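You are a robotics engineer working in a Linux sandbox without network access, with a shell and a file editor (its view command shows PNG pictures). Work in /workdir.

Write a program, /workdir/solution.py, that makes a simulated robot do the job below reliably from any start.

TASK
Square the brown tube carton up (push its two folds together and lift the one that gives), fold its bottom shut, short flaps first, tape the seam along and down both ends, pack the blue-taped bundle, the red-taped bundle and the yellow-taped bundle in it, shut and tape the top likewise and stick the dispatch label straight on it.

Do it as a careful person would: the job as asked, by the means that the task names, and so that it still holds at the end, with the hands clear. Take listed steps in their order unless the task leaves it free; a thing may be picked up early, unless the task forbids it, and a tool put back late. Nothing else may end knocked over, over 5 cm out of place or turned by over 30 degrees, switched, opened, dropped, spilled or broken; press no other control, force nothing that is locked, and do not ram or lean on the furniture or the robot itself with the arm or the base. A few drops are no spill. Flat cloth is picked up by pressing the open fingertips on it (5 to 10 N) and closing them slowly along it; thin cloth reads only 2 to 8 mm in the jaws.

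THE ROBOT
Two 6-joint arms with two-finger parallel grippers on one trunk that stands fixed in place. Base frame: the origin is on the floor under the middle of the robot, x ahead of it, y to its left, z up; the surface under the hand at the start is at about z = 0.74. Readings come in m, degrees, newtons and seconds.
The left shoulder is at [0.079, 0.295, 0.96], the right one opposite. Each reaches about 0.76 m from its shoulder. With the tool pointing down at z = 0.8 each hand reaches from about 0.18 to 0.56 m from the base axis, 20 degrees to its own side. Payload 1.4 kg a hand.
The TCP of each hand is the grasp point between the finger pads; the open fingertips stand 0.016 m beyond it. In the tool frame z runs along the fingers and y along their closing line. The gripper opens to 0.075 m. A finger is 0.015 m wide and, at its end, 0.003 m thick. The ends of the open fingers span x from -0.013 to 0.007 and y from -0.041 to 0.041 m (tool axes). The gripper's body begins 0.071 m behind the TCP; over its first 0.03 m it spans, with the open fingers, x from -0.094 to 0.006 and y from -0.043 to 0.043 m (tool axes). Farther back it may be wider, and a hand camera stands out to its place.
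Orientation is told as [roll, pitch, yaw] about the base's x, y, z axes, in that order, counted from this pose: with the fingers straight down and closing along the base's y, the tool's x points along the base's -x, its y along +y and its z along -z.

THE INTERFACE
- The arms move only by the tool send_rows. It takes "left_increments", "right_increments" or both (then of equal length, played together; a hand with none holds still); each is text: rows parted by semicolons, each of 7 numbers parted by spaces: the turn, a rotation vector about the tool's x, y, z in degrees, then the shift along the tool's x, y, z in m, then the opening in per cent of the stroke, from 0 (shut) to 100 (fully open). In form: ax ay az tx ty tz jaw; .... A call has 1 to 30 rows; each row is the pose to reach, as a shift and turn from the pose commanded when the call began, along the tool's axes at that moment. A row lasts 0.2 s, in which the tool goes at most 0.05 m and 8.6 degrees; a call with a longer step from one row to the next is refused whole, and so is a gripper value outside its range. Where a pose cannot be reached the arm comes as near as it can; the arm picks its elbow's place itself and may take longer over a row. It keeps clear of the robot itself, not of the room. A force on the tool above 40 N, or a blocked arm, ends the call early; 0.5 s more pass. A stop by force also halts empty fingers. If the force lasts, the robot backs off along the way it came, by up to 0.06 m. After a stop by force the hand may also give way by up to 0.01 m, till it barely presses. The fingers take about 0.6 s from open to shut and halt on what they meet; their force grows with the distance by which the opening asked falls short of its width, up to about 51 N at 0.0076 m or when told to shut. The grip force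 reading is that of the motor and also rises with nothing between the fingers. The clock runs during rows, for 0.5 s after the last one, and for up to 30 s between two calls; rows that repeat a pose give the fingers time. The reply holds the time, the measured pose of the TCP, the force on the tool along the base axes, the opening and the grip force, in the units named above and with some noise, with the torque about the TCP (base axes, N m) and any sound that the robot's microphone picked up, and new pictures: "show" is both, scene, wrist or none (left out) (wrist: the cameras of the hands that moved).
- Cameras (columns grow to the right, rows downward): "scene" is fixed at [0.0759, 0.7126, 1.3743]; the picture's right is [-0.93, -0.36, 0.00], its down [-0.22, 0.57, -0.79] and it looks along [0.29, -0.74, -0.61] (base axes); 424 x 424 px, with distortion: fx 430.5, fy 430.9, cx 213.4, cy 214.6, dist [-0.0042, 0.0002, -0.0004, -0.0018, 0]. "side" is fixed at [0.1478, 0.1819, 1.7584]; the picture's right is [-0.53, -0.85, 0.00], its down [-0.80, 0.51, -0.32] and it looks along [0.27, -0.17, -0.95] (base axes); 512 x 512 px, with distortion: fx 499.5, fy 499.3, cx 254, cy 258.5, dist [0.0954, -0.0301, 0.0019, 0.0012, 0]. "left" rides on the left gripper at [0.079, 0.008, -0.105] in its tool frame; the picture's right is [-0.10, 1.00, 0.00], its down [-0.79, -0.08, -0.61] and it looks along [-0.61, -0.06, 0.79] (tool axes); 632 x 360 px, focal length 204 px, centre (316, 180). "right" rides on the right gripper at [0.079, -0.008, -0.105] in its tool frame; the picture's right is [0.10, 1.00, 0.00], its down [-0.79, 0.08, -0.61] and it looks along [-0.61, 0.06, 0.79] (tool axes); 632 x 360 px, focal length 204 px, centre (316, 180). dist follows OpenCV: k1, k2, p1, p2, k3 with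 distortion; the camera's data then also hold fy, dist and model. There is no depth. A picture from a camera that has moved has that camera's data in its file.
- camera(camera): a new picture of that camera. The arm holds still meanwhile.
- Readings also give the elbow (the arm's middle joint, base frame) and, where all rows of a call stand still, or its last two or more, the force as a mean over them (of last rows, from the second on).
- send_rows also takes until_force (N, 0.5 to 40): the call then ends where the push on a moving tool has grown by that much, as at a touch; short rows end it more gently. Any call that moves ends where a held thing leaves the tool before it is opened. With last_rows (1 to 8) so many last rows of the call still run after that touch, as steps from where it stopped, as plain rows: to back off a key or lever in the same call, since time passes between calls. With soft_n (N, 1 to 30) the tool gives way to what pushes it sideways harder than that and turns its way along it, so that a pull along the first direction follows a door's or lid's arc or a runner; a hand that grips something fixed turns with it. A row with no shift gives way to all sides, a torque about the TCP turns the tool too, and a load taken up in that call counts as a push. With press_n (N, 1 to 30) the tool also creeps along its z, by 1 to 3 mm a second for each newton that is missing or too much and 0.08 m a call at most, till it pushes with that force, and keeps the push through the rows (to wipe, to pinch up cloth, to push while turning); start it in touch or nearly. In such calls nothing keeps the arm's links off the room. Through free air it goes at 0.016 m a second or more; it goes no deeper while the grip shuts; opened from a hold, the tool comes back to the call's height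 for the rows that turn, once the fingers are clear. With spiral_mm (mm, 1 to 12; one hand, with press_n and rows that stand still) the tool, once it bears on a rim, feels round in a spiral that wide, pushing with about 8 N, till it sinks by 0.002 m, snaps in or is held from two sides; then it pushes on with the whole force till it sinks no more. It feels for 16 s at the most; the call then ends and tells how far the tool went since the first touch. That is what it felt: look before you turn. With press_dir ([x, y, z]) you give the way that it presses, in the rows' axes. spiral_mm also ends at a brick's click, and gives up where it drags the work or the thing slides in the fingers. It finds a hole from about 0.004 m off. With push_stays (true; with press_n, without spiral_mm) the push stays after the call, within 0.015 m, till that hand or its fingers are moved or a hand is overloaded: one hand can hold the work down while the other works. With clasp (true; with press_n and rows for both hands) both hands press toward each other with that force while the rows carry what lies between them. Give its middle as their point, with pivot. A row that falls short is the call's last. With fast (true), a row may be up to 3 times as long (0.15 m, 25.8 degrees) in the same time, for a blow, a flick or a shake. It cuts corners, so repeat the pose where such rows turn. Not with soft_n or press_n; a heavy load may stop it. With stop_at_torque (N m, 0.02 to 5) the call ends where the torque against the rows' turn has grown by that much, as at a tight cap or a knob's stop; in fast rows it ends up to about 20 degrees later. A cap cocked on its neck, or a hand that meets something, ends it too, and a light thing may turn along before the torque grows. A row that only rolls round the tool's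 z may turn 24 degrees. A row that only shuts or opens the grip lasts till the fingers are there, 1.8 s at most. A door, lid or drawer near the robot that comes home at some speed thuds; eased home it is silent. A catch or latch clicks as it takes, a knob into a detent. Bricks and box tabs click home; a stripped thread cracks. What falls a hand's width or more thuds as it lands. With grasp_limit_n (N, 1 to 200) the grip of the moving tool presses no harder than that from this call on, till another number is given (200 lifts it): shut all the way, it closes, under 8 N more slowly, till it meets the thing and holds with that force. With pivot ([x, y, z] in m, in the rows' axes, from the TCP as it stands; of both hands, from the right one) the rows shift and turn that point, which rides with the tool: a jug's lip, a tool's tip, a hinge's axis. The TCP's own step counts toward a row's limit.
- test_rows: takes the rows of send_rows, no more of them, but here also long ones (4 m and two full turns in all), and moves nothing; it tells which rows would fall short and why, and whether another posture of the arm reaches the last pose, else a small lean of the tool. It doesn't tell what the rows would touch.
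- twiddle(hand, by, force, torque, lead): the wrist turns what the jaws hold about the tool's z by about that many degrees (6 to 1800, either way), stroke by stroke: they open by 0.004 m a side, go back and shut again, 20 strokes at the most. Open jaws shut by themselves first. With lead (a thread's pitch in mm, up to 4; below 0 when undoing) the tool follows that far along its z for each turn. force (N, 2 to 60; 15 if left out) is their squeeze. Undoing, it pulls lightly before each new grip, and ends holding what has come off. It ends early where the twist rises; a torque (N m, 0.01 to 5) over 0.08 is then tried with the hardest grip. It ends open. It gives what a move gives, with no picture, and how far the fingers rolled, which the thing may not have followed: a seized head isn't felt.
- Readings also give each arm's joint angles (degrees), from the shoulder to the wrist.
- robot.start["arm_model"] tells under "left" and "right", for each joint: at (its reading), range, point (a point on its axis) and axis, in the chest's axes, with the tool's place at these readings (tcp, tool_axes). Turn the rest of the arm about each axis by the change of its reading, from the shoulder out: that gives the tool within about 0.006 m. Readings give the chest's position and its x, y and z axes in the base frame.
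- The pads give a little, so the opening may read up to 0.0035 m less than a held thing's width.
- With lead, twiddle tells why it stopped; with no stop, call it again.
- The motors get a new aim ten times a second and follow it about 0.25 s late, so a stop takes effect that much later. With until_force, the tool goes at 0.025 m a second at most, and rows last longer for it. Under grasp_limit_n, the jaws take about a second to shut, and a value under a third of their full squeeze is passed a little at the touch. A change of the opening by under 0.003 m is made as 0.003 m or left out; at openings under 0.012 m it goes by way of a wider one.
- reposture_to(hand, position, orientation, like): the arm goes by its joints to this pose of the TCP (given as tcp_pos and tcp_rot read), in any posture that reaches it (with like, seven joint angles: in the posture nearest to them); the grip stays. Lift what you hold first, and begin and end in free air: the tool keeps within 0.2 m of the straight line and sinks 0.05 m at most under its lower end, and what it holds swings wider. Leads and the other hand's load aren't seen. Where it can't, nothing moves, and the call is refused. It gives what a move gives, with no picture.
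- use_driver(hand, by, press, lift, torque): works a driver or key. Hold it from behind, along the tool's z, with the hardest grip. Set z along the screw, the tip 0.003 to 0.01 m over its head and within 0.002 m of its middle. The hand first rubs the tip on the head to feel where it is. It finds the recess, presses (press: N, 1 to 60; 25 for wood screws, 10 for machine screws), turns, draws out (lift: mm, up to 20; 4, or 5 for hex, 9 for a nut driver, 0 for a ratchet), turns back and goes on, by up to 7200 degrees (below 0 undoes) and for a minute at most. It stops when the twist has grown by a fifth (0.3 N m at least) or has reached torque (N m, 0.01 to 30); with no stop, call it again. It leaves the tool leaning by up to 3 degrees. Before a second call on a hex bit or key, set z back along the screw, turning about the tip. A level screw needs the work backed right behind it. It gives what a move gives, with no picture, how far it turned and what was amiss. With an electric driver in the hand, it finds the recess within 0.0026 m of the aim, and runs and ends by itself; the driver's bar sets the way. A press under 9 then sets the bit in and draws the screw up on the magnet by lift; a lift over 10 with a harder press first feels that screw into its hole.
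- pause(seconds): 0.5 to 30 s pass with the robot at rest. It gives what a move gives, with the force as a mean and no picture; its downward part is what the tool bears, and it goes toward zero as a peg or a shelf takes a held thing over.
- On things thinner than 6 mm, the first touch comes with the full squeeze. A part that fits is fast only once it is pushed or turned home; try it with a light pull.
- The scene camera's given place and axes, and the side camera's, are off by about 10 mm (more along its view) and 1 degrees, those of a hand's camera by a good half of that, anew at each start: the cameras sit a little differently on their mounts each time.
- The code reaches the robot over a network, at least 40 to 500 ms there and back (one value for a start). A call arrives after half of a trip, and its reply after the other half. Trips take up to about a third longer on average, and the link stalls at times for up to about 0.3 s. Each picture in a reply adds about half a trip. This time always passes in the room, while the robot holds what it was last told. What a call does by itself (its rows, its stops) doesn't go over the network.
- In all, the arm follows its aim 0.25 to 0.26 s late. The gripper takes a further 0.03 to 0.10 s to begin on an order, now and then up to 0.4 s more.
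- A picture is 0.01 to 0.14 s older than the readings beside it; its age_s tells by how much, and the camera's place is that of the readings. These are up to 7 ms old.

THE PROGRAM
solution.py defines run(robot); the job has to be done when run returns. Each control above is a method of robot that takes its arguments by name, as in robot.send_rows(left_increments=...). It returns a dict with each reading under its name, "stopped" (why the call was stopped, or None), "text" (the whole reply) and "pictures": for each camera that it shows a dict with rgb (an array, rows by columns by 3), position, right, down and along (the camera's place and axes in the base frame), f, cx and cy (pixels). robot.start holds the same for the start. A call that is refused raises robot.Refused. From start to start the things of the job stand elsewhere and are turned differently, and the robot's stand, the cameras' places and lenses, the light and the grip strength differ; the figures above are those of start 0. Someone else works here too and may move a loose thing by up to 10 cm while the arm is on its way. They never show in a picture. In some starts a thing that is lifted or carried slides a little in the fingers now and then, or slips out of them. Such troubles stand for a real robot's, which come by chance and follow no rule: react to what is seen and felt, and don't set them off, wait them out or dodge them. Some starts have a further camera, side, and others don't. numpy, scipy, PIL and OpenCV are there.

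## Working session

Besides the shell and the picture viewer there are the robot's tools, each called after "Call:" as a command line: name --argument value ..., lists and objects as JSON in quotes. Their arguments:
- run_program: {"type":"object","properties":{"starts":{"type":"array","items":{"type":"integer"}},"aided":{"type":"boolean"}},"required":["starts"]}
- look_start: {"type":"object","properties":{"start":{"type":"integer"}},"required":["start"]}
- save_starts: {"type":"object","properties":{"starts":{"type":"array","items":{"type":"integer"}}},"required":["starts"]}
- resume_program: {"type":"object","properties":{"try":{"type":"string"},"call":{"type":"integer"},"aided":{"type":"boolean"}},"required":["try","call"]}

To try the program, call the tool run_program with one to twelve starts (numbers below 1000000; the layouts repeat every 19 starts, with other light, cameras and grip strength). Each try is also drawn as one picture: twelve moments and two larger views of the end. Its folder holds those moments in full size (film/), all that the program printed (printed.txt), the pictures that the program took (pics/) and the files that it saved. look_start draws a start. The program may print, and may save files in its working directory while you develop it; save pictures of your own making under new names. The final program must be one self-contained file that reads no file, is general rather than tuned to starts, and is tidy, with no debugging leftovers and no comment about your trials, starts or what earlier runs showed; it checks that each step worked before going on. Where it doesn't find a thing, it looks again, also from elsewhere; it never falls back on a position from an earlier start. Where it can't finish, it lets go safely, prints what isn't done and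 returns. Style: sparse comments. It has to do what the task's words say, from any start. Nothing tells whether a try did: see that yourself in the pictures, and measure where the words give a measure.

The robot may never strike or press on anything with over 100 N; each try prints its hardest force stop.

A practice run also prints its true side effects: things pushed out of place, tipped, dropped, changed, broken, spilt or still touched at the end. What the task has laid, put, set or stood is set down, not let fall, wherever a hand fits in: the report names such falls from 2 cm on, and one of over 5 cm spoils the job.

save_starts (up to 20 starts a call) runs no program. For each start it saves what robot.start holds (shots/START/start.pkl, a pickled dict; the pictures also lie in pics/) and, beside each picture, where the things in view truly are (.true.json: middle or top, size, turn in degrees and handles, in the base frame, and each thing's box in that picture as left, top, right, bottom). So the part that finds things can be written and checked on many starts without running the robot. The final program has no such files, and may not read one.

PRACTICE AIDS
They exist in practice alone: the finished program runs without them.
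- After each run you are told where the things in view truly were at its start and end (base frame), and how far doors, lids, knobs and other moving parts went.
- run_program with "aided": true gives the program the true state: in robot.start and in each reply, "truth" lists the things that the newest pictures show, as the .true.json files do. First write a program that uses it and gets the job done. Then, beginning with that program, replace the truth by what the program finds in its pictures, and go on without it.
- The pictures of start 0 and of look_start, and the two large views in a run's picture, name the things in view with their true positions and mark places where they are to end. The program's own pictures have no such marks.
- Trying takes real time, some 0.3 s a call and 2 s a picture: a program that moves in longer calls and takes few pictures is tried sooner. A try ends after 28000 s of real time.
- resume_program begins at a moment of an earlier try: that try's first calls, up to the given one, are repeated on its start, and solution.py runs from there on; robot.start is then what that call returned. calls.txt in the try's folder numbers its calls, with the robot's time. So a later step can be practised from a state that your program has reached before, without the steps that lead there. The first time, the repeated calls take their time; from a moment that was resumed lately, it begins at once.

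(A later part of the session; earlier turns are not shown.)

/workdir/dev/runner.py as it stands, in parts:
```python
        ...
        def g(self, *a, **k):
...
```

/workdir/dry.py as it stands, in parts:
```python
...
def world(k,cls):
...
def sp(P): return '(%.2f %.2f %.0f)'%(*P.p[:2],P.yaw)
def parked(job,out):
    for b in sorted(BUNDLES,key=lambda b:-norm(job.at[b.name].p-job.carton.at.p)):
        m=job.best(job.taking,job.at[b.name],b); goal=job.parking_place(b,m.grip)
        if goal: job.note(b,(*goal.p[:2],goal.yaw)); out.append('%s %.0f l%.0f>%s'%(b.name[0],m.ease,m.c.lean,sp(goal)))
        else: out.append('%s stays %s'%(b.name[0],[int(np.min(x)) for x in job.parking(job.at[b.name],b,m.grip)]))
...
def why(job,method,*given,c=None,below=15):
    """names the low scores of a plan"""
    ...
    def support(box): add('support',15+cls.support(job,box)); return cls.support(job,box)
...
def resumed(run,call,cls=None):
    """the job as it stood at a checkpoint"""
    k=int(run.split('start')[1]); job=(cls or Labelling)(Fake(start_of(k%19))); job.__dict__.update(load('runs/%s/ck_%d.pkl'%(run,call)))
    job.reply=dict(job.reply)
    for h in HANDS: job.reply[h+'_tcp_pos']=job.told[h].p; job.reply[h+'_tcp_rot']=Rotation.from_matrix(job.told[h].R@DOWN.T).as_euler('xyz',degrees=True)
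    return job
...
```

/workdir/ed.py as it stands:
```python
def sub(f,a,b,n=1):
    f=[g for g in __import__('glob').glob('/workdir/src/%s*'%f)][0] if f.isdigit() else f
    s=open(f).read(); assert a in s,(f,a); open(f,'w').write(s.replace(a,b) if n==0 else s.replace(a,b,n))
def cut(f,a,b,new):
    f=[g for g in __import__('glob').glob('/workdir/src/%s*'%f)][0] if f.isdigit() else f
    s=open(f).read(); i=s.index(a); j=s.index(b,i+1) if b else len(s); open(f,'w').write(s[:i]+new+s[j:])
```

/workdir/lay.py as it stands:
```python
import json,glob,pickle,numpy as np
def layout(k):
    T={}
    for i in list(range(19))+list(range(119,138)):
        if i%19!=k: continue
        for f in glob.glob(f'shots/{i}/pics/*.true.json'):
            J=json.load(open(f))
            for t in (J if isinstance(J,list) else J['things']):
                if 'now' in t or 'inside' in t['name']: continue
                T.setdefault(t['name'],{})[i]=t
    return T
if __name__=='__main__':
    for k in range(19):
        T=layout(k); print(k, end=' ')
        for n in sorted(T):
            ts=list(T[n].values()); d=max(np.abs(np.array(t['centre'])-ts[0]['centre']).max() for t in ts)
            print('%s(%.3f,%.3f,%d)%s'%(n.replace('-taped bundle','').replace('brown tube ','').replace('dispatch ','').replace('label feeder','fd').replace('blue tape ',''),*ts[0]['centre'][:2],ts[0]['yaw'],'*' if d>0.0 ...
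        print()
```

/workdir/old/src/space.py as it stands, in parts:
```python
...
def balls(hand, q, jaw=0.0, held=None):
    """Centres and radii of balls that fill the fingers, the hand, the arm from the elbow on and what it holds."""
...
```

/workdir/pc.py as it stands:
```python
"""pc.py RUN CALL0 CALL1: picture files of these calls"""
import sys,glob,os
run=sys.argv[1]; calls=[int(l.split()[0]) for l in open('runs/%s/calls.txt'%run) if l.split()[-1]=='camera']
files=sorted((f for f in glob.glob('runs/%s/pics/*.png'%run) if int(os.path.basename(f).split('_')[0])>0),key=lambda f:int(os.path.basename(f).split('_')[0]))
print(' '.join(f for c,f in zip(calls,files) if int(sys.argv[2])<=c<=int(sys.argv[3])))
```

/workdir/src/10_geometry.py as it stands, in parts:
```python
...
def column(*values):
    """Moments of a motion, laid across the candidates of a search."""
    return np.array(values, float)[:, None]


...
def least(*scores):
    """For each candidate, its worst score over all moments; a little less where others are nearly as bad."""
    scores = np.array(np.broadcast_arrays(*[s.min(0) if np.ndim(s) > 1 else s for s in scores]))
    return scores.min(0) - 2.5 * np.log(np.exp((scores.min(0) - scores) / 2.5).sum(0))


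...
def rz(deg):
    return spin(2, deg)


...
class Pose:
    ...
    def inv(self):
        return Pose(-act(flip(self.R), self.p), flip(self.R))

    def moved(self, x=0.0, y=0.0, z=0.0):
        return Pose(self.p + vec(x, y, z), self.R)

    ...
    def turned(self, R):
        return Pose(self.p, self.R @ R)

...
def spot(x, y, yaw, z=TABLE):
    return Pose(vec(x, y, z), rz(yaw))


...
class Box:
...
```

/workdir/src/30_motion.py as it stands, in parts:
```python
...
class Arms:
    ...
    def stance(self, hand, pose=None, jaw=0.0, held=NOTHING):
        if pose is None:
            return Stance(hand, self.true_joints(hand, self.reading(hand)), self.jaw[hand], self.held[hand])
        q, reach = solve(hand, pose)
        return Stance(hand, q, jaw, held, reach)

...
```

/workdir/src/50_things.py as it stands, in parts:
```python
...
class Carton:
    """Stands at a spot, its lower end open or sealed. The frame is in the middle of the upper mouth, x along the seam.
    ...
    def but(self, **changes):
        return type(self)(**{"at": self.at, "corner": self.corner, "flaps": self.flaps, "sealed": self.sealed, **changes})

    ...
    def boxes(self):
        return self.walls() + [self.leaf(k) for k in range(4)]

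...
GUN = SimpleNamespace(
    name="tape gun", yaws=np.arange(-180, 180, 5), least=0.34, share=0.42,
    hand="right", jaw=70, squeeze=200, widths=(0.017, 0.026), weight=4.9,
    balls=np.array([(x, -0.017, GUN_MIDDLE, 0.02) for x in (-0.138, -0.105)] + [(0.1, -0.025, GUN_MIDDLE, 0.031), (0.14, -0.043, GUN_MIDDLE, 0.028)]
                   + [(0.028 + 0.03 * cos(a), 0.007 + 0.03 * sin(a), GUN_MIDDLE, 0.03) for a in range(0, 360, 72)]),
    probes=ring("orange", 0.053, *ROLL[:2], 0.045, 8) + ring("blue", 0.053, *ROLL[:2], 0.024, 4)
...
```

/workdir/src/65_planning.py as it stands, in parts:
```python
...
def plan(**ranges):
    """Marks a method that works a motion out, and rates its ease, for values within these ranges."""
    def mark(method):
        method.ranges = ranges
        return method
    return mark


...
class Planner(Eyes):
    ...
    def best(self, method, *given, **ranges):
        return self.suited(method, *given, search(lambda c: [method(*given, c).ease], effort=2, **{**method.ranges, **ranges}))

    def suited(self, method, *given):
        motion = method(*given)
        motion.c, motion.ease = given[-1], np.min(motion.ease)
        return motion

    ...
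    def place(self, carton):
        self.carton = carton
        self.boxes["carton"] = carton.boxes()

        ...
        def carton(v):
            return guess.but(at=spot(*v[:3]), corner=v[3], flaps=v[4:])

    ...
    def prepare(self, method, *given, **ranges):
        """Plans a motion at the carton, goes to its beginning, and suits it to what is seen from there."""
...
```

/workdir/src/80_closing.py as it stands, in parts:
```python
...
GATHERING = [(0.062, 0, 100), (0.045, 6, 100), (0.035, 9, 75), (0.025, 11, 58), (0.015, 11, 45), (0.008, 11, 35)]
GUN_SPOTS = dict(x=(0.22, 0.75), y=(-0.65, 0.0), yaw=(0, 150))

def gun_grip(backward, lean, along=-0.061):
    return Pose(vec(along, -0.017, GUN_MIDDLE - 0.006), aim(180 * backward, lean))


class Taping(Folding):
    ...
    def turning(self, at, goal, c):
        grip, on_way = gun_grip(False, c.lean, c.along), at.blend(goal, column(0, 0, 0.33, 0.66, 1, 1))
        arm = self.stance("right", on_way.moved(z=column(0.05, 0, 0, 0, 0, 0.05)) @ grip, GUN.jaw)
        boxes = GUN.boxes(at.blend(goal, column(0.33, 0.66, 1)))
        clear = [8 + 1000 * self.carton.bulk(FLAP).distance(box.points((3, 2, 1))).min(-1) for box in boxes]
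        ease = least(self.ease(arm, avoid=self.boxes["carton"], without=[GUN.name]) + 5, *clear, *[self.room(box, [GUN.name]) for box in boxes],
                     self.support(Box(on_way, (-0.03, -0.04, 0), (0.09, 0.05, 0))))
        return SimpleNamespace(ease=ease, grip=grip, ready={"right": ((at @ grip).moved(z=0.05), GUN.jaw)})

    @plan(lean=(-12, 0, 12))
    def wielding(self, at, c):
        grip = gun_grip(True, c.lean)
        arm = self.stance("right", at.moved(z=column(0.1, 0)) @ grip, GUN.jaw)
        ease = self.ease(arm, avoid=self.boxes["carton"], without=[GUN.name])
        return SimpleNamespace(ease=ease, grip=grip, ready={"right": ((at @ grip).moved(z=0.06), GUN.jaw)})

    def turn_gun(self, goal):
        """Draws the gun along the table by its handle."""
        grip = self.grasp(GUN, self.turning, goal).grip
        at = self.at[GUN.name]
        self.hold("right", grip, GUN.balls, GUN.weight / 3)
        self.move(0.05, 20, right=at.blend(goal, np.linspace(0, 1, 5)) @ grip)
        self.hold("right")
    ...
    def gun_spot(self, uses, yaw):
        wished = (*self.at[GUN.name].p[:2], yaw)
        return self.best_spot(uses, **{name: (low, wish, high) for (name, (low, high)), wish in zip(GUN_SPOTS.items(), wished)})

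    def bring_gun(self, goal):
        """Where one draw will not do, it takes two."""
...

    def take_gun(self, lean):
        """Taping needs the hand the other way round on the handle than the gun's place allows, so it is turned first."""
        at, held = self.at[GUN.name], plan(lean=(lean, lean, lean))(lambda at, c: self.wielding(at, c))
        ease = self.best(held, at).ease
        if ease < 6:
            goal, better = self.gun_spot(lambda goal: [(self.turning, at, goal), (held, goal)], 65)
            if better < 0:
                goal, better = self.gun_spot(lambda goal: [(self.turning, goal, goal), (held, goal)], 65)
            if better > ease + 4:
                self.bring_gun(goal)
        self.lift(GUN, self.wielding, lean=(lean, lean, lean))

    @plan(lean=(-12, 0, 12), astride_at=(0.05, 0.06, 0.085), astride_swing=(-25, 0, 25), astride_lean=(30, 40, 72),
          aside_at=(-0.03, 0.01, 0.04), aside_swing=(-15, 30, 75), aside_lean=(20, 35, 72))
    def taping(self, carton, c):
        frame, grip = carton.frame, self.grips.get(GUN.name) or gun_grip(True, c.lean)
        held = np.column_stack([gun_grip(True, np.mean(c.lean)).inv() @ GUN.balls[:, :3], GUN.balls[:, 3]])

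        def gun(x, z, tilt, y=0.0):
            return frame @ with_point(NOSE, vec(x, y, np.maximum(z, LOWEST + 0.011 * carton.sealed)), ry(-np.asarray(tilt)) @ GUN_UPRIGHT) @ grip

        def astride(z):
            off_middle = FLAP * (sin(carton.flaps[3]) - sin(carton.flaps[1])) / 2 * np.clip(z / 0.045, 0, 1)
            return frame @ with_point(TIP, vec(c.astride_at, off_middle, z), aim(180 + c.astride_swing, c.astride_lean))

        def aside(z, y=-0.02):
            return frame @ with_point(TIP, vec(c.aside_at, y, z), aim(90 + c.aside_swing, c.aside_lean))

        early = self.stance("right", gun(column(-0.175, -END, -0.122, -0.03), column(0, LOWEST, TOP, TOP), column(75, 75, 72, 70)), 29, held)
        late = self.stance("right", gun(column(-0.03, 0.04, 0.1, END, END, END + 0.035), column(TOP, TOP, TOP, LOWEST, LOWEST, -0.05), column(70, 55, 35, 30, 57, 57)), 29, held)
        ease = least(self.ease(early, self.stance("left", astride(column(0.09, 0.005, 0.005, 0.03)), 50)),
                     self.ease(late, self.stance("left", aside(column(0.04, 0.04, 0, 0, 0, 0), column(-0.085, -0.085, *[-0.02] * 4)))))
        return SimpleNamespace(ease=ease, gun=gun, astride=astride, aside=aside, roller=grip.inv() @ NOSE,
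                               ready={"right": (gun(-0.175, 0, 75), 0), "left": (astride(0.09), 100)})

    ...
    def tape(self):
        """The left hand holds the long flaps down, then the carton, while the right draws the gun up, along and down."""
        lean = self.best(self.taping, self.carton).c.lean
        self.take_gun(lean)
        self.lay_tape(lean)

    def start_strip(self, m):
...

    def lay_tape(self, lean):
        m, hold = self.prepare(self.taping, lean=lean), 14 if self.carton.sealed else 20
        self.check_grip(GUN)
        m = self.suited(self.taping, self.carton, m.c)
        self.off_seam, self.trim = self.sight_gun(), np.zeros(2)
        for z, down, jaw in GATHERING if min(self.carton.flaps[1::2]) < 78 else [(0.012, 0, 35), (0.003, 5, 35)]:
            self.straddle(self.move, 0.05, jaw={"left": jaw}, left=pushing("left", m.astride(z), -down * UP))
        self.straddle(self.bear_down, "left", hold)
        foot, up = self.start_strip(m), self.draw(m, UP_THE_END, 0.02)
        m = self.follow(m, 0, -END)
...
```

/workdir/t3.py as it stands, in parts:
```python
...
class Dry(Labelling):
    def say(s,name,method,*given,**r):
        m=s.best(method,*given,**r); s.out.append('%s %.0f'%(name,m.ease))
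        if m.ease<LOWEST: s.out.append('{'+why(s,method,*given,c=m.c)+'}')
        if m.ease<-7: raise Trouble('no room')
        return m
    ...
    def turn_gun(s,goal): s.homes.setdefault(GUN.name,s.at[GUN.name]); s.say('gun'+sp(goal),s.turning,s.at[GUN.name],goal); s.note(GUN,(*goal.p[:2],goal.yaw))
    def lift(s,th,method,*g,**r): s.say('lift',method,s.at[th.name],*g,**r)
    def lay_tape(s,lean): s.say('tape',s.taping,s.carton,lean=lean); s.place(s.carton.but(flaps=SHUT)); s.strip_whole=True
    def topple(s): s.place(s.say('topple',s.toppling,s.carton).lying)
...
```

```bash
cd /workdir; cat dry.py; ./rg 123_start3 360 380 250 | head -20
```

```text
"""offline: plans only, truth layouts"""
from lib import *
from lay import layout
GUNS={0:(0.343,-0.448,5),3:(0.772,-0.074,50),10:(0.343,-0.498,5),11:(0.736,-0.109,50),12:(0.343,-0.598,5),14:(0.343,-0.478,5),15:(0.493,-0.498,5),16:(0.493,-0.498,5),17:(0.393,-0.498,5)}
def world(k,cls):
    job=cls(Fake(start_of(k))); T={n:list(v.values())[0] for n,v in layout(k).items()}
    g=T.get('blue tape gun'); g=(*g['centre'][:2],g['yaw']) if g else GUNS[k]; job.note(GUN,g); F=spot(g[0],g[1],g[2]-5)
    for b in BUNDLES: t=T[b.name.replace(' ','-taped ')]; job.note(b,(*t['centre'][:2],t['yaw']+90))
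    t=T['dispatch label']; job.note(LABEL,(*t['centre'][:2],t['yaw']+90))
    t=T.get('leaflet'); L=spot(*t['centre'][:2],t['yaw']+90) if t and t['centre'][0]>0.3 else F.along(0.32,0.5); L=L.along(-0.096); job.note(LEAFLET,(*L.p[:2],L.yaw))
    job.table=Box(F,(-0.21,-0.23,-1),(0.42,0.82,1)); job.boxes['walls']=[Box(F,(0.4,-2,-1),(1,2,1)),Box(F,(-2,-2,-1),(2,-0.21,1))]
    cells=PLAN+UP*TABLE; m=np.uint8((job.table.distance(cells)<0.005)|(Box(F,(-0.6,0.82,-1),(0.42,1.4,1)).distance(cells)<0.005)&(PLAN[...,0]>0.19))
    job.footing=CELL*(cv2.distanceTransform(m,cv2.DIST_L2,3)-cv2.distanceTransform(1-m,cv2.DIST_L2,3))
    t=T['brown tube carton']; job.place(Lying(spot(*t['centre'][:2],t['yaw']),2)); return job
def cs(c): return ' '.join('%s=%.3g'%(k,v) for k,v in vars(c).items() if k!='ease')
def sp(P): return '(%.2f %.2f %.0f)'%(*P.p[:2],P.yaw)
def parked(job,out):
    for b in sorted(BUNDLES,key=lambda b:-norm(job.at[b.name].p-job.carton.at.p)):
        m=job.best(job.taking,job.at[b.name],b); goal=job.parking_place(b,m.grip)
        if goal: job.note(b,(*goal.p[:2],goal.yaw)); out.append('%s %.0f l%.0f>%s'%(b.name[0],m.ease,m.c.lean,sp(goal)))
        else: out.append('%s stays %s'%(b.name[0],[int(np.min(x)) for x in job.parking(job.at[b.name],b,m.grip)]))
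PARAMS=0
def why(job,method,*given,c=None,below=15):
    """names the low scores of a plan"""
    c=c or job.best(method,*given).c; found=[]; n=[0]; cls=type(job)
    def add(name,s):
        s=np.ravel(s)
        if s.min()<below: found.append('%d:%s@%d=%.0f'%(n[0],name,s.argmin(),s.min()))
    def ball(s,b,first=0):
        d=b.distance(s.centres[...,first:-3,:])-s.radii[first:-3]; return first+d.reshape(-1,d.shape[-1]).min(0).argmin()
    def ease(*st,beside=None,touch=(),avoid=(),without=()):
        n[0]+=1
        for o in (*st[1:],beside):
            if o: add('apart',st[0].apart(o))
        for s in st:
            h=s.hand[0].upper(); q=s.q-job.offset[s.hand]; lim=np.minimum(q-LOW,HIGH-q)
            add(h+'q%d'%(1+lim.reshape(-1,6).min(0).argmin()),5+3*lim.min(-1)); add(h+'reach',4+1500*s.reach)
            for name,g in job.boxes.items():
                if name not in ('carton',*without):
                    for i,b in enumerate(g): add('%s.%d-%s%d'%(h,ball(s,b),name.split()[0],i),s.gap(b))
            for i,b in enumerate(avoid): add('%s.%d-avoid%d'%(h,ball(s,b),i),s.gap(b))
            for i,b in enumerate((TABLE_TOP,*touch)): add('%s.%d-%s'%(h,ball(s,b,FINGERS),'touch%d'%(i-1) if i else 'table'),s.gap(b,FINGERS))
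        return cls.ease(job,*st,beside=beside,touch=touch,avoid=avoid,without=without)
    def room(box,without=()):
        n[0]+=1; keep=job.boxes
        for name,g in keep.items():
            if name not in ('carton',*without): job.boxes={name:g}; add('room-'+name.split()[0],cls.room(job,box))
        job.boxes=keep; return cls.room(job,box,without)
    def support(box): add('support',15+cls.support(job,box)); return cls.support(job,box)
    job.ease,job.room,job.support=ease,room,support
    try: m=method(*given,c)
    finally: del job.ease,job.room,job.support
    return '%s %.0f %s%s'%(method.__name__,np.min(m.ease),'[%s] '%cs(c) if PARAMS else '',' '.join(sorted(found,key=lambda f:float(f.split('=')[1]))[:4]))
def resumed(run,call,cls=None):
    """the job as it stood at a checkpoint"""
    k=int(run.split('start')[1]); job=(cls or Labelling)(Fake(start_of(k%19))); job.__dict__.update(load('runs/%s/ck_%d.pkl'%(run,call)))
    job.reply=dict(job.reply)
    for h in HANDS: job.reply[h+'_tcp_pos']=job.told[h].p; job.reply[h+'_tcp_rot']=Rotation.from_matrix(job.told[h].R@DOWN.T).as_euler('xyz',degrees=True)
    return job
def views_of(job,path):
    out=[]
    for d in load(path):
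        v=object.__new__(View); v.__dict__.update(d); out.append(job.develop(v))
    return out
 360 inspect True C(0.516 0.056 160.4) c89 f[84 27 86 28] share [0.88] n 684 true(0.494 -0.023 0.871 -21.0)
 362 L[518 131 984.8] f[-0.6 0.7 1.] w0.0 R[470 -5 986.9] f[-0.2 -0.2 0.3] w0.0 car(495 -20 871 -21) bb48 bt5 fb48 ft-0 lb87 rb87
 366 inspect True C(0.517 0.059 160.0) c89 f[85 49 85 49] share [0.85] n 621 true(0.495 -0.020 0.871 -21.0)
 366 taped False 
 366 plan hauling 17 [lean=77 along=0.1] 0.2s
 366 plan hauling -18 [lean=10 along=0.03] 0.2s
 366 plan hauling 17 [lean=71.9 along=0.1] 0.2s
 366 plan hauling -393 [lean=10 along=0.03] 0.2s
 366 plan taping 20 [lean=6.64 astride_at=0.0601 astride_swing=-0.244 astride_lean=45.3 aside_at=0.00905 aside_swing=30.7 aside_lean=45] 1.2s
 366 plan flattening 37 [along=0.00903 left_swing=25.6 right_swing=12.3 left_lean=51.3 right_lean=49.7] 0.3s
 366 TAPE t=755
 366 plan taping 20 [lean=6.64 astride_at=0.0601 astride_swing=-0.244 astride_lean=45.3 aside_at=0.00905 aside_swing=30.7 aside_lean=45] 1.1s
 366 plan wielding -255 [lean=6.64] 0.0s
 366 spot (0.565 -0.117 73.7) -19 6.5s
 366 TURN_GUN (0.565 -0.117 73.7) t=755
 366 plan turning -19 [along=-0.102 lean=50] 0.2s
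 366 TROUBLE in stand_by: there is no room for the arms
 366 FREE_HANDS t=755
 374 locate None C(0.517 0.059 159.2) c90 f[86 49 84 47] share [0.87, 0.42, 0.47, 0.49, 0.68, 0.87, 0.78] n 669 true(0.495 -0.020 0.871 -21.0)
 374 taped False 
```

```bash
cd /workdir; cat /tmp/t3.out | cut -c1-300; cat > t5.py <<'EOF'
from dry import *
import dry; dry.PARAMS=1
for k in (3,11):
    job=world(k,Labelling); parked(job,[]); job.place(Carton(spot(0.45,0.05,160)))
    at=job.at[GUN.name]; print(k,sp(at), why(job,job.turning,at,at))
    for along in (-0.14,-0.1,-0.07):
        print(along,[int(job.suited(job.turning,at,at,SimpleNamespace(along=along,lean=l)).ease) for l in (10,30,40,50,60,65,70,75)])
job=resumed('123_start3',366); at=job.at[GUN.name]; print(sp(at),why(job,job.turning,at,at))
import glob
for k in range(19):
    T={n:list(v.values())[0] for n,v in layout(k).items()}; g=T.get('blue tape gun'); print(k,g and (g['centre'][:2],g['yaw']),end='; ')
EOF
./py t5.py | cut -c1-900; grep -h "tape gun" runs/123_start11/log.txt runs/123_start3/log.txt | head -5 | cut -c1-300
```

```text
0: sq 2 112s
3: trap 1 gun(0.59 -0.15 68) -15 {turning -15 1:Rreach@0=-16 4:support@0=1 1:R.20-table@1=10} STUCK 79s
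10:  117s
11:  112s
13:  101s
8:  107s
9:  106s
3 (0.77 -0.07 50) turning 9 [along=-0.134 lean=50] 1:Rreach@0=5 1:R.20-table@1=10
-0.14 [-171, -75, -28, 13, -9, -22, -34, -45]
-0.1 [-217, -118, -69, -24, -9, -22, -34, -45]
-0.07 [-253, -151, -101, -55, -15, -21, -34, -45]
11 (0.74 -0.11 50) turning 16 [along=-0.0915 lean=48.9] 1:Rreach@0=13 1:R.20-table@1=13
-0.14 [-111, -19, 25, 14, -9, -22, -34, -45]
-0.1 [-155, -59, -13, 14, -9, -22, -34, -45]
-0.07 [-190, -91, -43, 1, -9, -22, -34, -45]
(0.77 -0.07 50) turning 11 [along=-0.127 lean=50] 1:Rreach@0=6 1:R.20-table@1=10
0 None; 1 ([0.393, -0.548], 5.0); 2 ([0.393, -0.598], 5.0); 3 None; 4 ([0.443, -0.398], 5.0); 5 ([0.493, -0.498], 5.0); 6 ([0.393, -0.548], 5.0); 7 ([0.493, -0.498], 5.0); 8 ([0.343, -0.398], 5.0); 9 ([0.343, -0.598], 5.0); 10 None; 11 None; 12 None; 13 ([0.343, -0.598], 5.0); 14 None; 15 None; 16 None; 17 None; 18 ([0.343, -0.548], 5.0); 
carton (0.421 0.166 -44.0)  tape gun (0.739 -0.091 50.9)  blue bundle (0.337 0.345 44.5)  red bundle (0.287 0.394 45.4)  yellow bundle (0.213 0.478 48.9)  label (0.727 0.182 45.5)  leaflet (0.538 0.429 45.8)
 328   check tape gun False (0.741 -0.089 50.7) true(0.737 -0.110 0.769 50.0)
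 332   check tape gun True (0.741 -0.089 50.7) true(0.737 -0.110 0.769 50.0)
 384  TROUBLE in check: the tape gun is nowhere to be seen
 437  TROUBLE in check: the tape gun is nowhere to be seen
```

```bash
cd /workdir; cat > t5.py <<'EOF'
from dry import *
import dry; dry.PARAMS=1
job=resumed('123_start3',366); at=job.at[GUN.name]; print(sp(at),sp(job.carton.at))
lean=6.6
held=plan(lean=(lean, lean, lean))(lambda at, c: job.wielding(at, c))
g,b=job.gun_spot(lambda goal: [(job.turning, at, goal), (held, goal)], 65); print(sp(g),b,why(job,job.turning,at,g))
g,b=job.gun_spot(lambda goal: [(job.turning, goal, goal), (held, goal)], 65); print(sp(g),b,why(job,job.turning,at,g))
v,b=job.gun_spot(lambda via: [(job.turning, at, via), (job.turning, via, g)], at.yaw); print(sp(v),b,why(job,job.turning,at,v),why(job,job.turning,v,g))
for d in (0.05,0.1,0.15):
    for turn in (0,10,20):
        v=at.along(-d).turned(rz(turn)); print(sp(v),why(job,job.turning,at,v),'|',why(job,job.turning,v,g))
print(job.support(Box(at, (-0.03, -0.04, 0), (0.09, 0.05, 0))))
EOF
./py t5.py | cut -c1-300
```

```text
(0.77 -0.07 50) (0.52 0.06 160)
(0.57 -0.12 73) -15.520113539115869 turning -16 [along=-0.105 lean=50] 1:Rreach@0=-16 4:support@0=1 1:R.20-table@2=10
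(0.56 -0.11 74) -17.48464398622707 turning -18 [along=-0.103 lean=50] 1:Rreach@0=-18 4:support@0=1 1:R.20-table@2=10
(0.75 -0.07 50) -17.48464614166425 turning 11 [along=-0.127 lean=50] 1:Rreach@0=6 1:R.20-table@1=10 turning -18 [along=-0.0834 lean=50] 1:Rreach@0=-15 4:support@0=1 1:R.20-table@2=10
(0.73 -0.11 50) turning 11 [along=-0.127 lean=50] 1:Rreach@0=6 1:R.20-table@1=10 | turning -18 [along=-0.0784 lean=45.1] 1:Rreach@0=-14 4:support@0=1
(0.73 -0.11 60) turning 2 [along=-0.14 lean=50] 1:Rreach@5=-3 1:R.20-table@1=10 | turning -22 [along=-0.107 lean=50] 1:Rreach@0=-23 4:support@0=1 1:R.20-table@1=10
(0.73 -0.11 70) turning -78 [along=-0.133 lean=50] 1:Rreach@5=-83 1:R.20-table@4=9 | turning -78 [along=-0.133 lean=50] 1:Rreach@0=-83 4:support@0=1 1:R.20-table@1=9
(0.70 -0.14 50) turning 11 [along=-0.127 lean=50] 1:Rreach@0=6 1:R.20-table@1=10 | turning -21 [along=-0.0762 lean=34.1] 1:Rreach@0=-16 4:support@0=1
(0.70 -0.14 60) turning 11 [along=-0.127 lean=50] 1:Rreach@0=6 1:R.20-table@1=10 | turning -21 [along=-0.0773 lean=44.4] 1:Rreach@0=-18 4:support@0=1
(0.70 -0.14 70) turning -46 [along=-0.116 lean=50] 1:Rreach@5=-51 1:R.20-table@4=9 | turning -46 [along=-0.116 lean=50] 1:Rreach@0=-51 4:support@0=1 1:R.20-table@1=9
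(0.67 -0.18 50) turning 10 [along=-0.127 lean=50] 1:Rreach@0=6 1:R.20-table@1=10 | turning -18 [along=-0.0746 lean=24.8] 1:Rreach@0=-11 4:support@0=1
(0.67 -0.18 60) turning 9 [along=-0.126 lean=50] 1:Rreach@0=5 1:R.20-table@1=10 | turning -18 [along=-0.0757 lean=33.3] 1:Rreach@0=-13 4:support@0=1
(0.67 -0.18 70) turning -16 [along=-0.1 lean=50] 1:Rreach@5=-21 1:R.20-table@4=10 | turning -19 [along=-0.0875 lean=50] 1:Rreach@0=-22 4:support@0=1 1:R.20-table@1=10
169.09105
```

```bash
cd /workdir; cat > t5.py <<'EOF'
from dry import *
import dry; dry.PARAMS=1
job=resumed('123_start3',366); at=job.at[GUN.name]; print(sp(at),sp(job.carton.at))
def table(job):
  rows=[]
  X,Y,W=[a.ravel() for a in np.meshgrid(np.arange(0.4,0.7,0.01),np.arange(-0.26,0.05,0.015),np.arange(-80,150,5))]
  G=spot(X,Y,W); sup=job.support(Box(G, (-0.03, -0.04, 0), (0.09, 0.05, 0))); k=sup>-25; X,Y,W,sup=X[k],Y[k],W[k],sup[k]; G=spot(X,Y,W)
  wl=np.array([job.wielding(G,SimpleNamespace(lean=l+0*X)).ease for l in (-12,-6,0,6,12)]); k=wl.max(0)>-5; X,Y,W,sup,wl=X[k],Y[k],W[k],sup[k],wl[:,k]; G=spot(X,Y,W)
  opts=[(a,l) for a in (-0.14,-0.12,-0.1,-0.072) for l in (-5,10,25,40,50)]
  tu=np.array([job.turning(G,G,SimpleNamespace(along=a+0*X,lean=l+0*X)).ease for a,l in opts])
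  o=np.argsort(-np.minimum(wl.max(0),tu.max(0)))[:10]
  for i in o: print('%.2f %.2f %d sup %d wield %s turn %d %s'%(X[i],Y[i],W[i],sup[i],wl[:,i].round(),tu[:,i].max(),opts[tu[:,i].argmax()]))
table(job); print()
job.place(job.carton.but(at=spot(0.45,0.13,160))); table(job)
print(why(job,job.taping,job.carton))
EOF
./py t5.py | cut -c1-200; cat /tmp/t3.out | tail -2 | cut -c1-200
```

```text
(0.77 -0.07 50) (0.52 0.06 160)
0.67 -0.20 -40 sup 4 wield [ -2. -17. -38. -61. -83.] turn 4 (-0.1, 25)
0.63 -0.15 65 sup 4 wield [ -3. -21. -41. -61. -81.] turn 4 (-0.14, 25)
0.63 -0.14 65 sup 18 wield [ -3. -22. -43. -64. -85.] turn 2 (-0.14, 25)
0.65 -0.18 -40 sup -4 wield [-13.  -2. -17. -38. -60.] turn -4 (-0.072, 25)
0.64 -0.17 60 sup 4 wield [ -5. -20. -41. -63. -86.] turn 4 (-0.14, 25)
0.62 -0.15 65 sup -4 wield [  7.  -7. -26. -46. -67.] turn -5 (-0.14, 25)
0.66 -0.20 -40 sup -6 wield [ -1.  -6. -25. -47. -69.] turn -6 (-0.1, 25)
0.63 -0.17 60 sup -6 wield [ -5.  -9. -27. -49. -71.] turn -6 (-0.14, 25)
0.62 -0.14 65 sup 11 wield [  2.  -8. -28. -49. -71.] turn -6 (-0.14, 25)
0.60 -0.14 70 sup -6 wield [ 18.   5. -12. -30. -49.] turn -8 (-0.14, 25)

0.63 -0.14 -40 sup 18 wield [ 17.   3. -14. -32. -51.] turn 18 (-0.1, 25)
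0.62 -0.14 -40 sup 13 wield [ 12.  15.  -1. -19. -38.] turn 13 (-0.072, 25)
0.64 -0.15 -40 sup 13 wield [ 14.  -1. -19. -38. -58.] turn 13 (-0.1, 25)
0.59 -0.09 75 sup 18 wield [ 13.  -3. -20. -38. -57.] turn 17 (-0.14, 25)
0.60 -0.12 -40 sup 11 wield [-11.   5.  15.  -4. -18.] turn 11 (-0.072, 25)
0.59 -0.08 75 sup 27 wield [ 10.  -6. -25. -44. -63.] turn 16 (-0.14, 25)
0.61 -0.12 -40 sup 18 wield [ -8.  10.   2. -14. -32.] turn 18 (-0.072, 25)
0.58 -0.09 75 sup 11 wield [ 18.  11.  -6. -24. -43.] turn 10 (-0.14, 25)
0.65 -0.17 -40 sup 11 wield [  9.  -5. -25. -45. -66.] turn 11 (-0.12, 25)
0.60 -0.11 -35 sup 18 wield [-17.  -3.   9.  -5. -22.] turn 18 (-0.1, 10)
taping -29 [lean=11.4 astride_at=0.0719 astride_swing=9.68 astride_lean=51.9 aside_at=-0.00837 aside_swing=20.6 aside_lean=68.9] 2:apart@3=-29 2:Lq4@0=-3 2:R.22-trunk2@3=2
9:  106s
12:  107s
```

```bash
cd /workdir; cat > e1.py <<'EOF'
from ed import *
sub('80','GUN_SPOTS = dict(x=(0.22, 0.75), y=(-0.65, 0.0), yaw=(0, 150))','GUN_SPOTS = dict(x=(0.22, 0.75), y=(-0.65, 0.0), yaw=(-60, 150))\nGUN_LEANS = (-18, -9, 0, 10)')
sub('80','''    @plan(lean=(-12, 0, 12))
    def wielding(self, at, c):
        grip = gun_grip(True, c.lean)
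        arm = self.stance("right", at.moved(z=column(0.1, 0)) @ grip, GUN.jaw)
        ease = self.ease(arm, avoid=self.boxes["carton"], without=[GUN.name])
''','''    @plan(lean=(GUN_LEANS[0], 0, GUN_LEANS[-1]))
    def wielding(self, at, later, c):
        grip = gun_grip(True, c.lean)
        arm = self.stance("right", at.moved(z=column(0.08, 0)) @ grip, GUN.jaw)
        ease = least(self.ease(arm, avoid=self.boxes["carton"], without=[GUN.name]), np.interp(c.lean, GUN_LEANS, later))
''')
cut('80','    def take_gun(self, lean):','    @plan(lean=(-12, 0, 12), astride_at','''    def take_gun(self):
        """Taping needs the hand the other way round on the handle than the gun's place allows, so it is turned first."""
        at, later = self.at[GUN.name], [self.best(self.taping, self.carton, lean=lean).ease for lean in GUN_LEANS]
        ease = self.best(self.wielding, at, later).ease
        if ease < min(6, max(later) - 4):
            goal, better = self.gun_spot(lambda goal: [(self.turning, at, goal), (self.wielding, goal, later)], 65)
            if better < 0:
                goal, better = self.gun_spot(lambda goal: [(self.turning, goal, goal), (self.wielding, goal, later)], 65)
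            if better > ease + 4:
                self.bring_gun(goal)
        self.lift(GUN, self.wielding, later)

''')
sub('80','''        held = np.column_stack([gun_grip(True, np.mean(c.lean)).inv() @ GUN.balls[:, :3], GUN.balls[:, 3]])
''','''        usual = self.grips.get(GUN.name) or gun_grip(True, np.mean(c.lean))
        held = np.column_stack([usual.inv() @ GUN.balls[:, :3], GUN.balls[:, 3]])
''')
sub('80','''        lean = self.best(self.taping, self.carton).c.lean
        self.take_gun(lean)
        self.lay_tape(lean)
''','''        self.take_gun()
        self.lay_tape()
''')
sub('80','''    def lay_tape(self, lean):
        m, hold = self.prepare(self.taping, lean=lean),''','''    def lay_tape(self):
        m, hold = self.prepare(self.taping),''')
sub('t3.py',"def lift(s,th,method,*g,**r): s.say('lift',method,s.at[th.name],*g,**r)","def lift(s,th,method,*g,**r): s.lean=s.say('lift',method,s.at[th.name],*g,**r).c.lean")
sub('t3.py',"def lay_tape(s,lean): s.say('tape',s.taping,s.carton,lean=lean)","def lay_tape(s): s.say('tape',s.taping,s.carton,lean=s.lean)")
EOF
python3 e1.py; cat ed.py | head -20; grep -n "def take_gun" -A16 src/80_closing.py | tail -6; (SHORT=0 nohup ./py t3.py 3 11 > /tmp/t3.out 2>&1 &); for a in "123_start11 602" "123_start9 549" "123_start0 164" "123_start3 366"; do set -- $a; ./rg $1 $2 $2 120 | grep -E "^ *[0-9]+ [A-Z=]" | head -2; done; grep -E "^ *[0-9]+ (==|[A-Z][A-Z])" runs/123_start13/log.txt | tail -12 | cut -c1-80;  grep -E "^ *[0-9]+ (==|[A-Z][A-Z])" runs/123_start17/log.txt | tail -12 | cut -c1-80
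```

```text
def sub(f,a,b,n=1):
    f=[g for g in __import__('glob').glob('/workdir/src/%s*'%f)][0] if f.isdigit() else f
    s=open(f).read(); assert a in s,(f,a); open(f,'w').write(s.replace(a,b) if n==0 else s.replace(a,b,n))
def cut(f,a,b,new):
    f=[g for g in __import__('glob').glob('/workdir/src/%s*'%f)][0] if f.isdigit() else f
    s=open(f).read(); i=s.index(a); j=s.index(b,i+1) if b else len(s); open(f,'w').write(s[:i]+new+s[j:])
263-
264-    @plan(lean=(-12, 0, 12), astride_at=(0.05, 0.06, 0.085), astride_swing=(-25, 0, 25), astride_lean=(30, 40, 72),
265-          aside_at=(-0.03, 0.01, 0.04), aside_swing=(-15, 30, 75), aside_lean=(20, 35, 72))
266-    def taping(self, carton, c):
267-        frame, grip = carton.frame, self.grips.get(GUN.name) or gun_grip(True, c.lean)
268-        usual = self.grips.get(GUN.name) or gun_grip(True, np.mean(c.lean))
 602 == turn_over
 602 SHIFT (0.456 0.091 -178.1) t=990
 549 CREASE 2 t=1031
 164 OPEN_UP t=273
 164 CRACK t=273
 366 TAPE t=755
 366 TURN_GUN (0.565 -0.117 73.7) t=755
 912 TAPE   t=1621
 924 LAY_TAPE -6.072115243569387  t=1640
 980 FREE_HANDS   t=1758
 989 TAPE   t=1771
1001 LAY_TAPE -5.327085378299826  t=1790
1057 FREE_HANDS   t=1908
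1066 TAPE   t=1921
1066 TURN_GUN (0.299 -0.515 67.0)  t=1921
1132 FREE_HANDS   t=2009
1140 TAPE   t=2019
1153 LAY_TAPE -6.16694628803307  t=2039
1209 END t=2157 cpu=225
 932 TAPE   t=1499
 944 LAY_TAPE -6.455132917934302  t=1527
1005 FREE_HANDS   t=1639
1013 TAPE   t=1656
1025 LAY_TAPE -7.414214198040178  t=1682
1033 FREE_HANDS   t=1698
1051 TAPE   t=1723
1063 LAY_TAPE -7.274485600572745  t=1751
1126 FREE_HANDS   t=1869
1134 TAPE   t=1886
1146 LAY_TAPE -8.052873516242943  t=1901
1154 END t=1918 cpu=293
```

```bash
cd /workdir; V=0 python3 go.py 'stick;finish' 128_start13 692 'FROM5' 129_start2 385; ls runs/128_start13/*/ck_692* runs/128_start13/ck_692* 2>/dev/null; tail -1 runs/128_start13/calls.txt | cut -c1-80
```

```text
runs/128_start13/ck_692.pkl
692 1280.2 s camera
```

Call:
resume_program --try "128_start13" --call 692 --aided true

```text
start 13: the program ran to its end; ended at 1381 s after 51 calls; force stops 1, the hardest at 40 N; side effects: none; picture: runs/131_start13/film.png
truly, at the start (base frame, m): brown tube carton middle [0.278, -0.198, 0.742], turned -98.0 degrees; blue-taped bundle middle [0.354, 0.005, 0.758], turned -93.0 degrees; brown tube carton inside top [0.234, -0.192, 0.823], turned -98.0 degrees; red-taped bundle middle [0.38, 0.065, 0.758], turned -90.0 degrees; yellow-taped bundle middle [0.433, 0.158, 0.758], turned -77.0 degrees; dispatch label middle [0.52, -0.439, 0.815], turned -74.0 degrees; brown tube carton back top flap middle [0.345, -0.37, 0.751], turned to 0.0 degrees (shut 90.0, open 0.0); brown tube carton back wall middle [0.255, -0.356, 0.751], turned to 178.0 degrees (shut 90.0, open 0.0); brown tube carton front top flap middle [0.368, -0.211, 0.742], turned to 0.0 degrees (shut 90.0, open 0.0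); brown tube carton left top flap middle [0.37, -0.171, 0.748], turned to 0.0 degrees (shut 90.0, open 0.0); brown tube carton left wall middle [0.283, -0.158, 0.748], turned to 2.0 degrees (shut 90.0, open 0.0); brown tube carton back bottom flap middle [0.164, -0.343, 0.751], turned to 0.0 degrees (shut 90.0, open 0.0); brown tube carton front bottom flap middle [0.187, -0.185, 0.742], turned to 0.0 degrees (shut 90.0, open 0.0); brown tube carton left bottom flap middle [0.197, -0.146, 0.748], turned to 0.0 degrees (shut 90.0, open 0.0); label feeder middle [0.545, -0.432, 0.777], turned -74.0 degrees; blue tape gun middle [0.343, -0.598, 0.769], turned 5.0 degrees
truly, at the end (base frame, m): brown tube carton middle [0.326, -0.312, 0.792], turned 145.0 degrees; dispatch label middle [0.235, -0.321, 0.743], turned -36.0 degrees; brown tube carton front top flap middle [0.349, -0.278, 0.843], turned to 90.1 degrees (shut 90.0, open 0.0); brown tube carton right top flap middle [0.305, -0.198, 0.839], turned to 89.8 degrees (shut 90.0, open 0.0); brown tube carton back top flap middle [0.396, -0.211, 0.843], turned to 90.1 degrees (shut 90.0, open 0.0); brown tube carton left top flap middle [0.439, -0.29, 0.839], turned to 89.8 degrees (shut 90.0, open 0.0); brown tube carton right wall middle [0.272, -0.175, 0.792], turned to 90.0 degrees (shut 90.0, open 0.0); brown tube carton left wall middle [0.473, -0.313, 0.792], turned to 90.0 degrees (shut 90.0, open 0.0); brown tube carton back wall middle [0.419, -0.177, 0.792], turned to 90.0 degrees (shut 90.0, open 0.0); blue tape gun middle [0.31, -0.575, 0.769], turned 68.0 degrees; label feeder middle [0.545, -0.432, 0.777], turned -74.0 degrees; leaflet middle [0.65, -0.122, 0.873], turned -94.0 degrees
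truly, parts that move: brown tube carton back top flap turns from 90 (shut) to 0 (open) degrees: 0 at the start, 0 to 90.3 on the way, 90.1 at the end; brown tube carton back wall turns from 90 (shut) to 0 (open) degrees: 178 at the start, 90 to 178 on the way, 90 at the end; brown tube carton front top flap turns from 90 (shut) to 0 (open) degrees: 0 at the start, 0 to 90.3 on the way, 90.1 at the end; brown tube carton left top flap turns from 90 (shut) to 0 (open) degrees: 0 at the start, 0 to 90 on the way, 89.8 at the end; brown tube carton left wall turns from 90 (shut) to 0 (open) degrees: 2 at the start, 2 to 90 on the way, 90 at the end; brown tube carton back bottom flap turns from 90 (shut) to 0 (open) degrees: 0 at the start, 0 to 0 on the way, 0 at the end; brown tube carton front bottom flap turns from 90 (shut) to 0 (open) degrees: 0 at the start, 0 to 0 on the way, 0 at the end; brown tube carton left bottom flap turns from 90 (shut) to 0 (open) degrees: 0 at the start, 0 to 89.7 on the way, 89.7 at the end
TROUBLE stick the label does not lie straight on the carton
```

```bash
cd /workdir; ./rg 131_start13 692 900 200 | head -70; cat /tmp/t3.out | cut -c1-700
```

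```text
 692 == stick
 692 STICK t=1279
 692 plan labelling -155 [swing=-35 lean=79.7 camera=-0.417 end=0.216 along=-0.000135 pad_yaw=11.1 pad_lean=35.2] 0.3s
 692 plan labelling 12 [swing=-26 lean=58 camera=0.785 end=-0.652 along=0.00816 pad_yaw=-180 pad_lean=35.3] 0.3s
 692 plan labelling 12 [swing=-26 lean=58 camera=0.785 end=-0.652 along=0.00816 pad_yaw=-180 pad_lean=35.3] 0.4s
 692 TAKE_LABEL right namespace(ease=np.fl t=1279
 697 check label True (0.528 -0.434 18.0) true(0.520 -0.439 0.815 -74.0)
 703 label_shows None true(0.459 -0.454 0.906 -79.0)
 703 LAY_LABEL right namespace(ease=np.fl t=1293
 709 label_in_hand (0.002 -0.002 -3.7) true(0.336 -0.202 0.904 27.0)
 714 inspect True C(0.378 -0.182 125.6) c89 f[90 91 90 91] share [0.66] n 375 true(0.310 -0.233 0.792 124.0)
 <717 stopped in row 1 (left hand): the force on the tool passed its limit at 40 N (the readings are from after the stop); the commanded
 717 TROUBLE in lay_label: a move was cut short (stopped in row 1 (left hand): the forc
 717 FREE_HANDS t=1324
 727 locate None C(0.377 -0.242 147.1) c90 f[84 42 85 46] share [0.29, 0.29, 0.33, 0.68, 0.68, 0.68, 0.68, 0.68] n 403 true(0.327 -0.312 0.792 146.0)
 727 WIPE (0.349 -0.269 147.1) t=1334
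 727 plan wiping -26 [turn=-25 end=-0.743 lean=45 hold_at=-0.0265 hold_yaw=140 hold_lean=45.9] 0.2s
 727 plan wiping 48 [turn=-0.856 end=-1 lean=13.8 hold_at=0.00562 hold_yaw=110 hold_lean=54.6] 0.2s
 727 plan wiping 48 [turn=-0.856 end=-1 lean=13.8 hold_at=0.00562 hold_yaw=110 hold_lean=54.6] 0.2s
 743 label_shows None true(0.235 -0.321 0.743 -36.0)
 743 TROUBLE in stick: the label does not lie straight on the carton
 743 END t=1380 cpu=14
3: slide(0.48 0.12 -79) 21 crack 10 sq 10 standr(0.40 0.14 117) 11 spread1l 41 cr 33 cr 27 trap 1 rolll 19 haul3l(0.53 0.04 157) 20 flat 23 gun(0.63 -0.17 61) 3 lift -5 {wielding -5 1:Rq6@0=-3 1:Rreach@0=-0} tape 0 slide(0.47 0.10 176) 10 topple 6 standr(0.45 0.11 101) 2 take 61 pack 12 take 26 take 48 spread3l 23 cr 34 cr 28 trap 14 rollr 13 haul3l(0.51 0.07 161) 18 flat 29 gun(0.62 -0.16 66) 6 lift 10 tape 17 labell 6 wipe 40 gun(0.77 -0.07 50) 5 142s
11: slide(0.47 0.18 -72) 41 crack 11 sq 11 standr(0.43 0.08 108) 25 spread1l 47 cr 33 cr 34 trap 25 rolll 21 haul3l(0.51 0.01 158) 29 flat 26 gun(0.63 -0.22 60) 16 lift 10 tape 14 slide(0.49 0.03 -180) 24 topple 20 standr(0.44 0.09 98) 27 take 23 pack 12 take 25 take 36 spread3l 24 cr 34 cr 34 trap 15 rollr 15 haul3l(0.50 0.02 161) 23 flat 30 lift 14 tape 29 slide(0.48 -0.00 136) 38 labell 18 wipe 39 gun(0.74 -0.11 50) 16 123s
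```

```bash
cd /workdir; sed -n '703,720p' runs/131_start13/calls.txt | cut -c1-200; python3 pc.py 131_start13 703 722; ls runs/131_start13/ | tr '\n' ' '
```

```text
703 1294.1 s camera
704 1300.8 s send_rows
705 1302.0 s send_rows
706 1308.0 s send_rows
707 1308.3 s camera
708 1308.8 s camera
709 1309.2 s camera
710 1313.6 s send_rows
711 1313.9 s camera
712 1314.3 s camera
713 1314.8 s camera
714 1315.2 s camera
715 1318.9 s send_rows
716 1322.5 s send_rows
717 1323.5 s send_rows
718 1324.5 s reposture_to
719 1326.8 s send_rows
720 1327.8 s reposture_to

calls.txt ck_692.pkl ck_703.pkl ck_717.pkl ck_727.pkl ck_743.pkl film film.png log.txt o_0697.jpg o_0714.jpg o_0727.jpg pics printed.txt solution.py truth.pkl v_714.pkl v_727.pkl 
```

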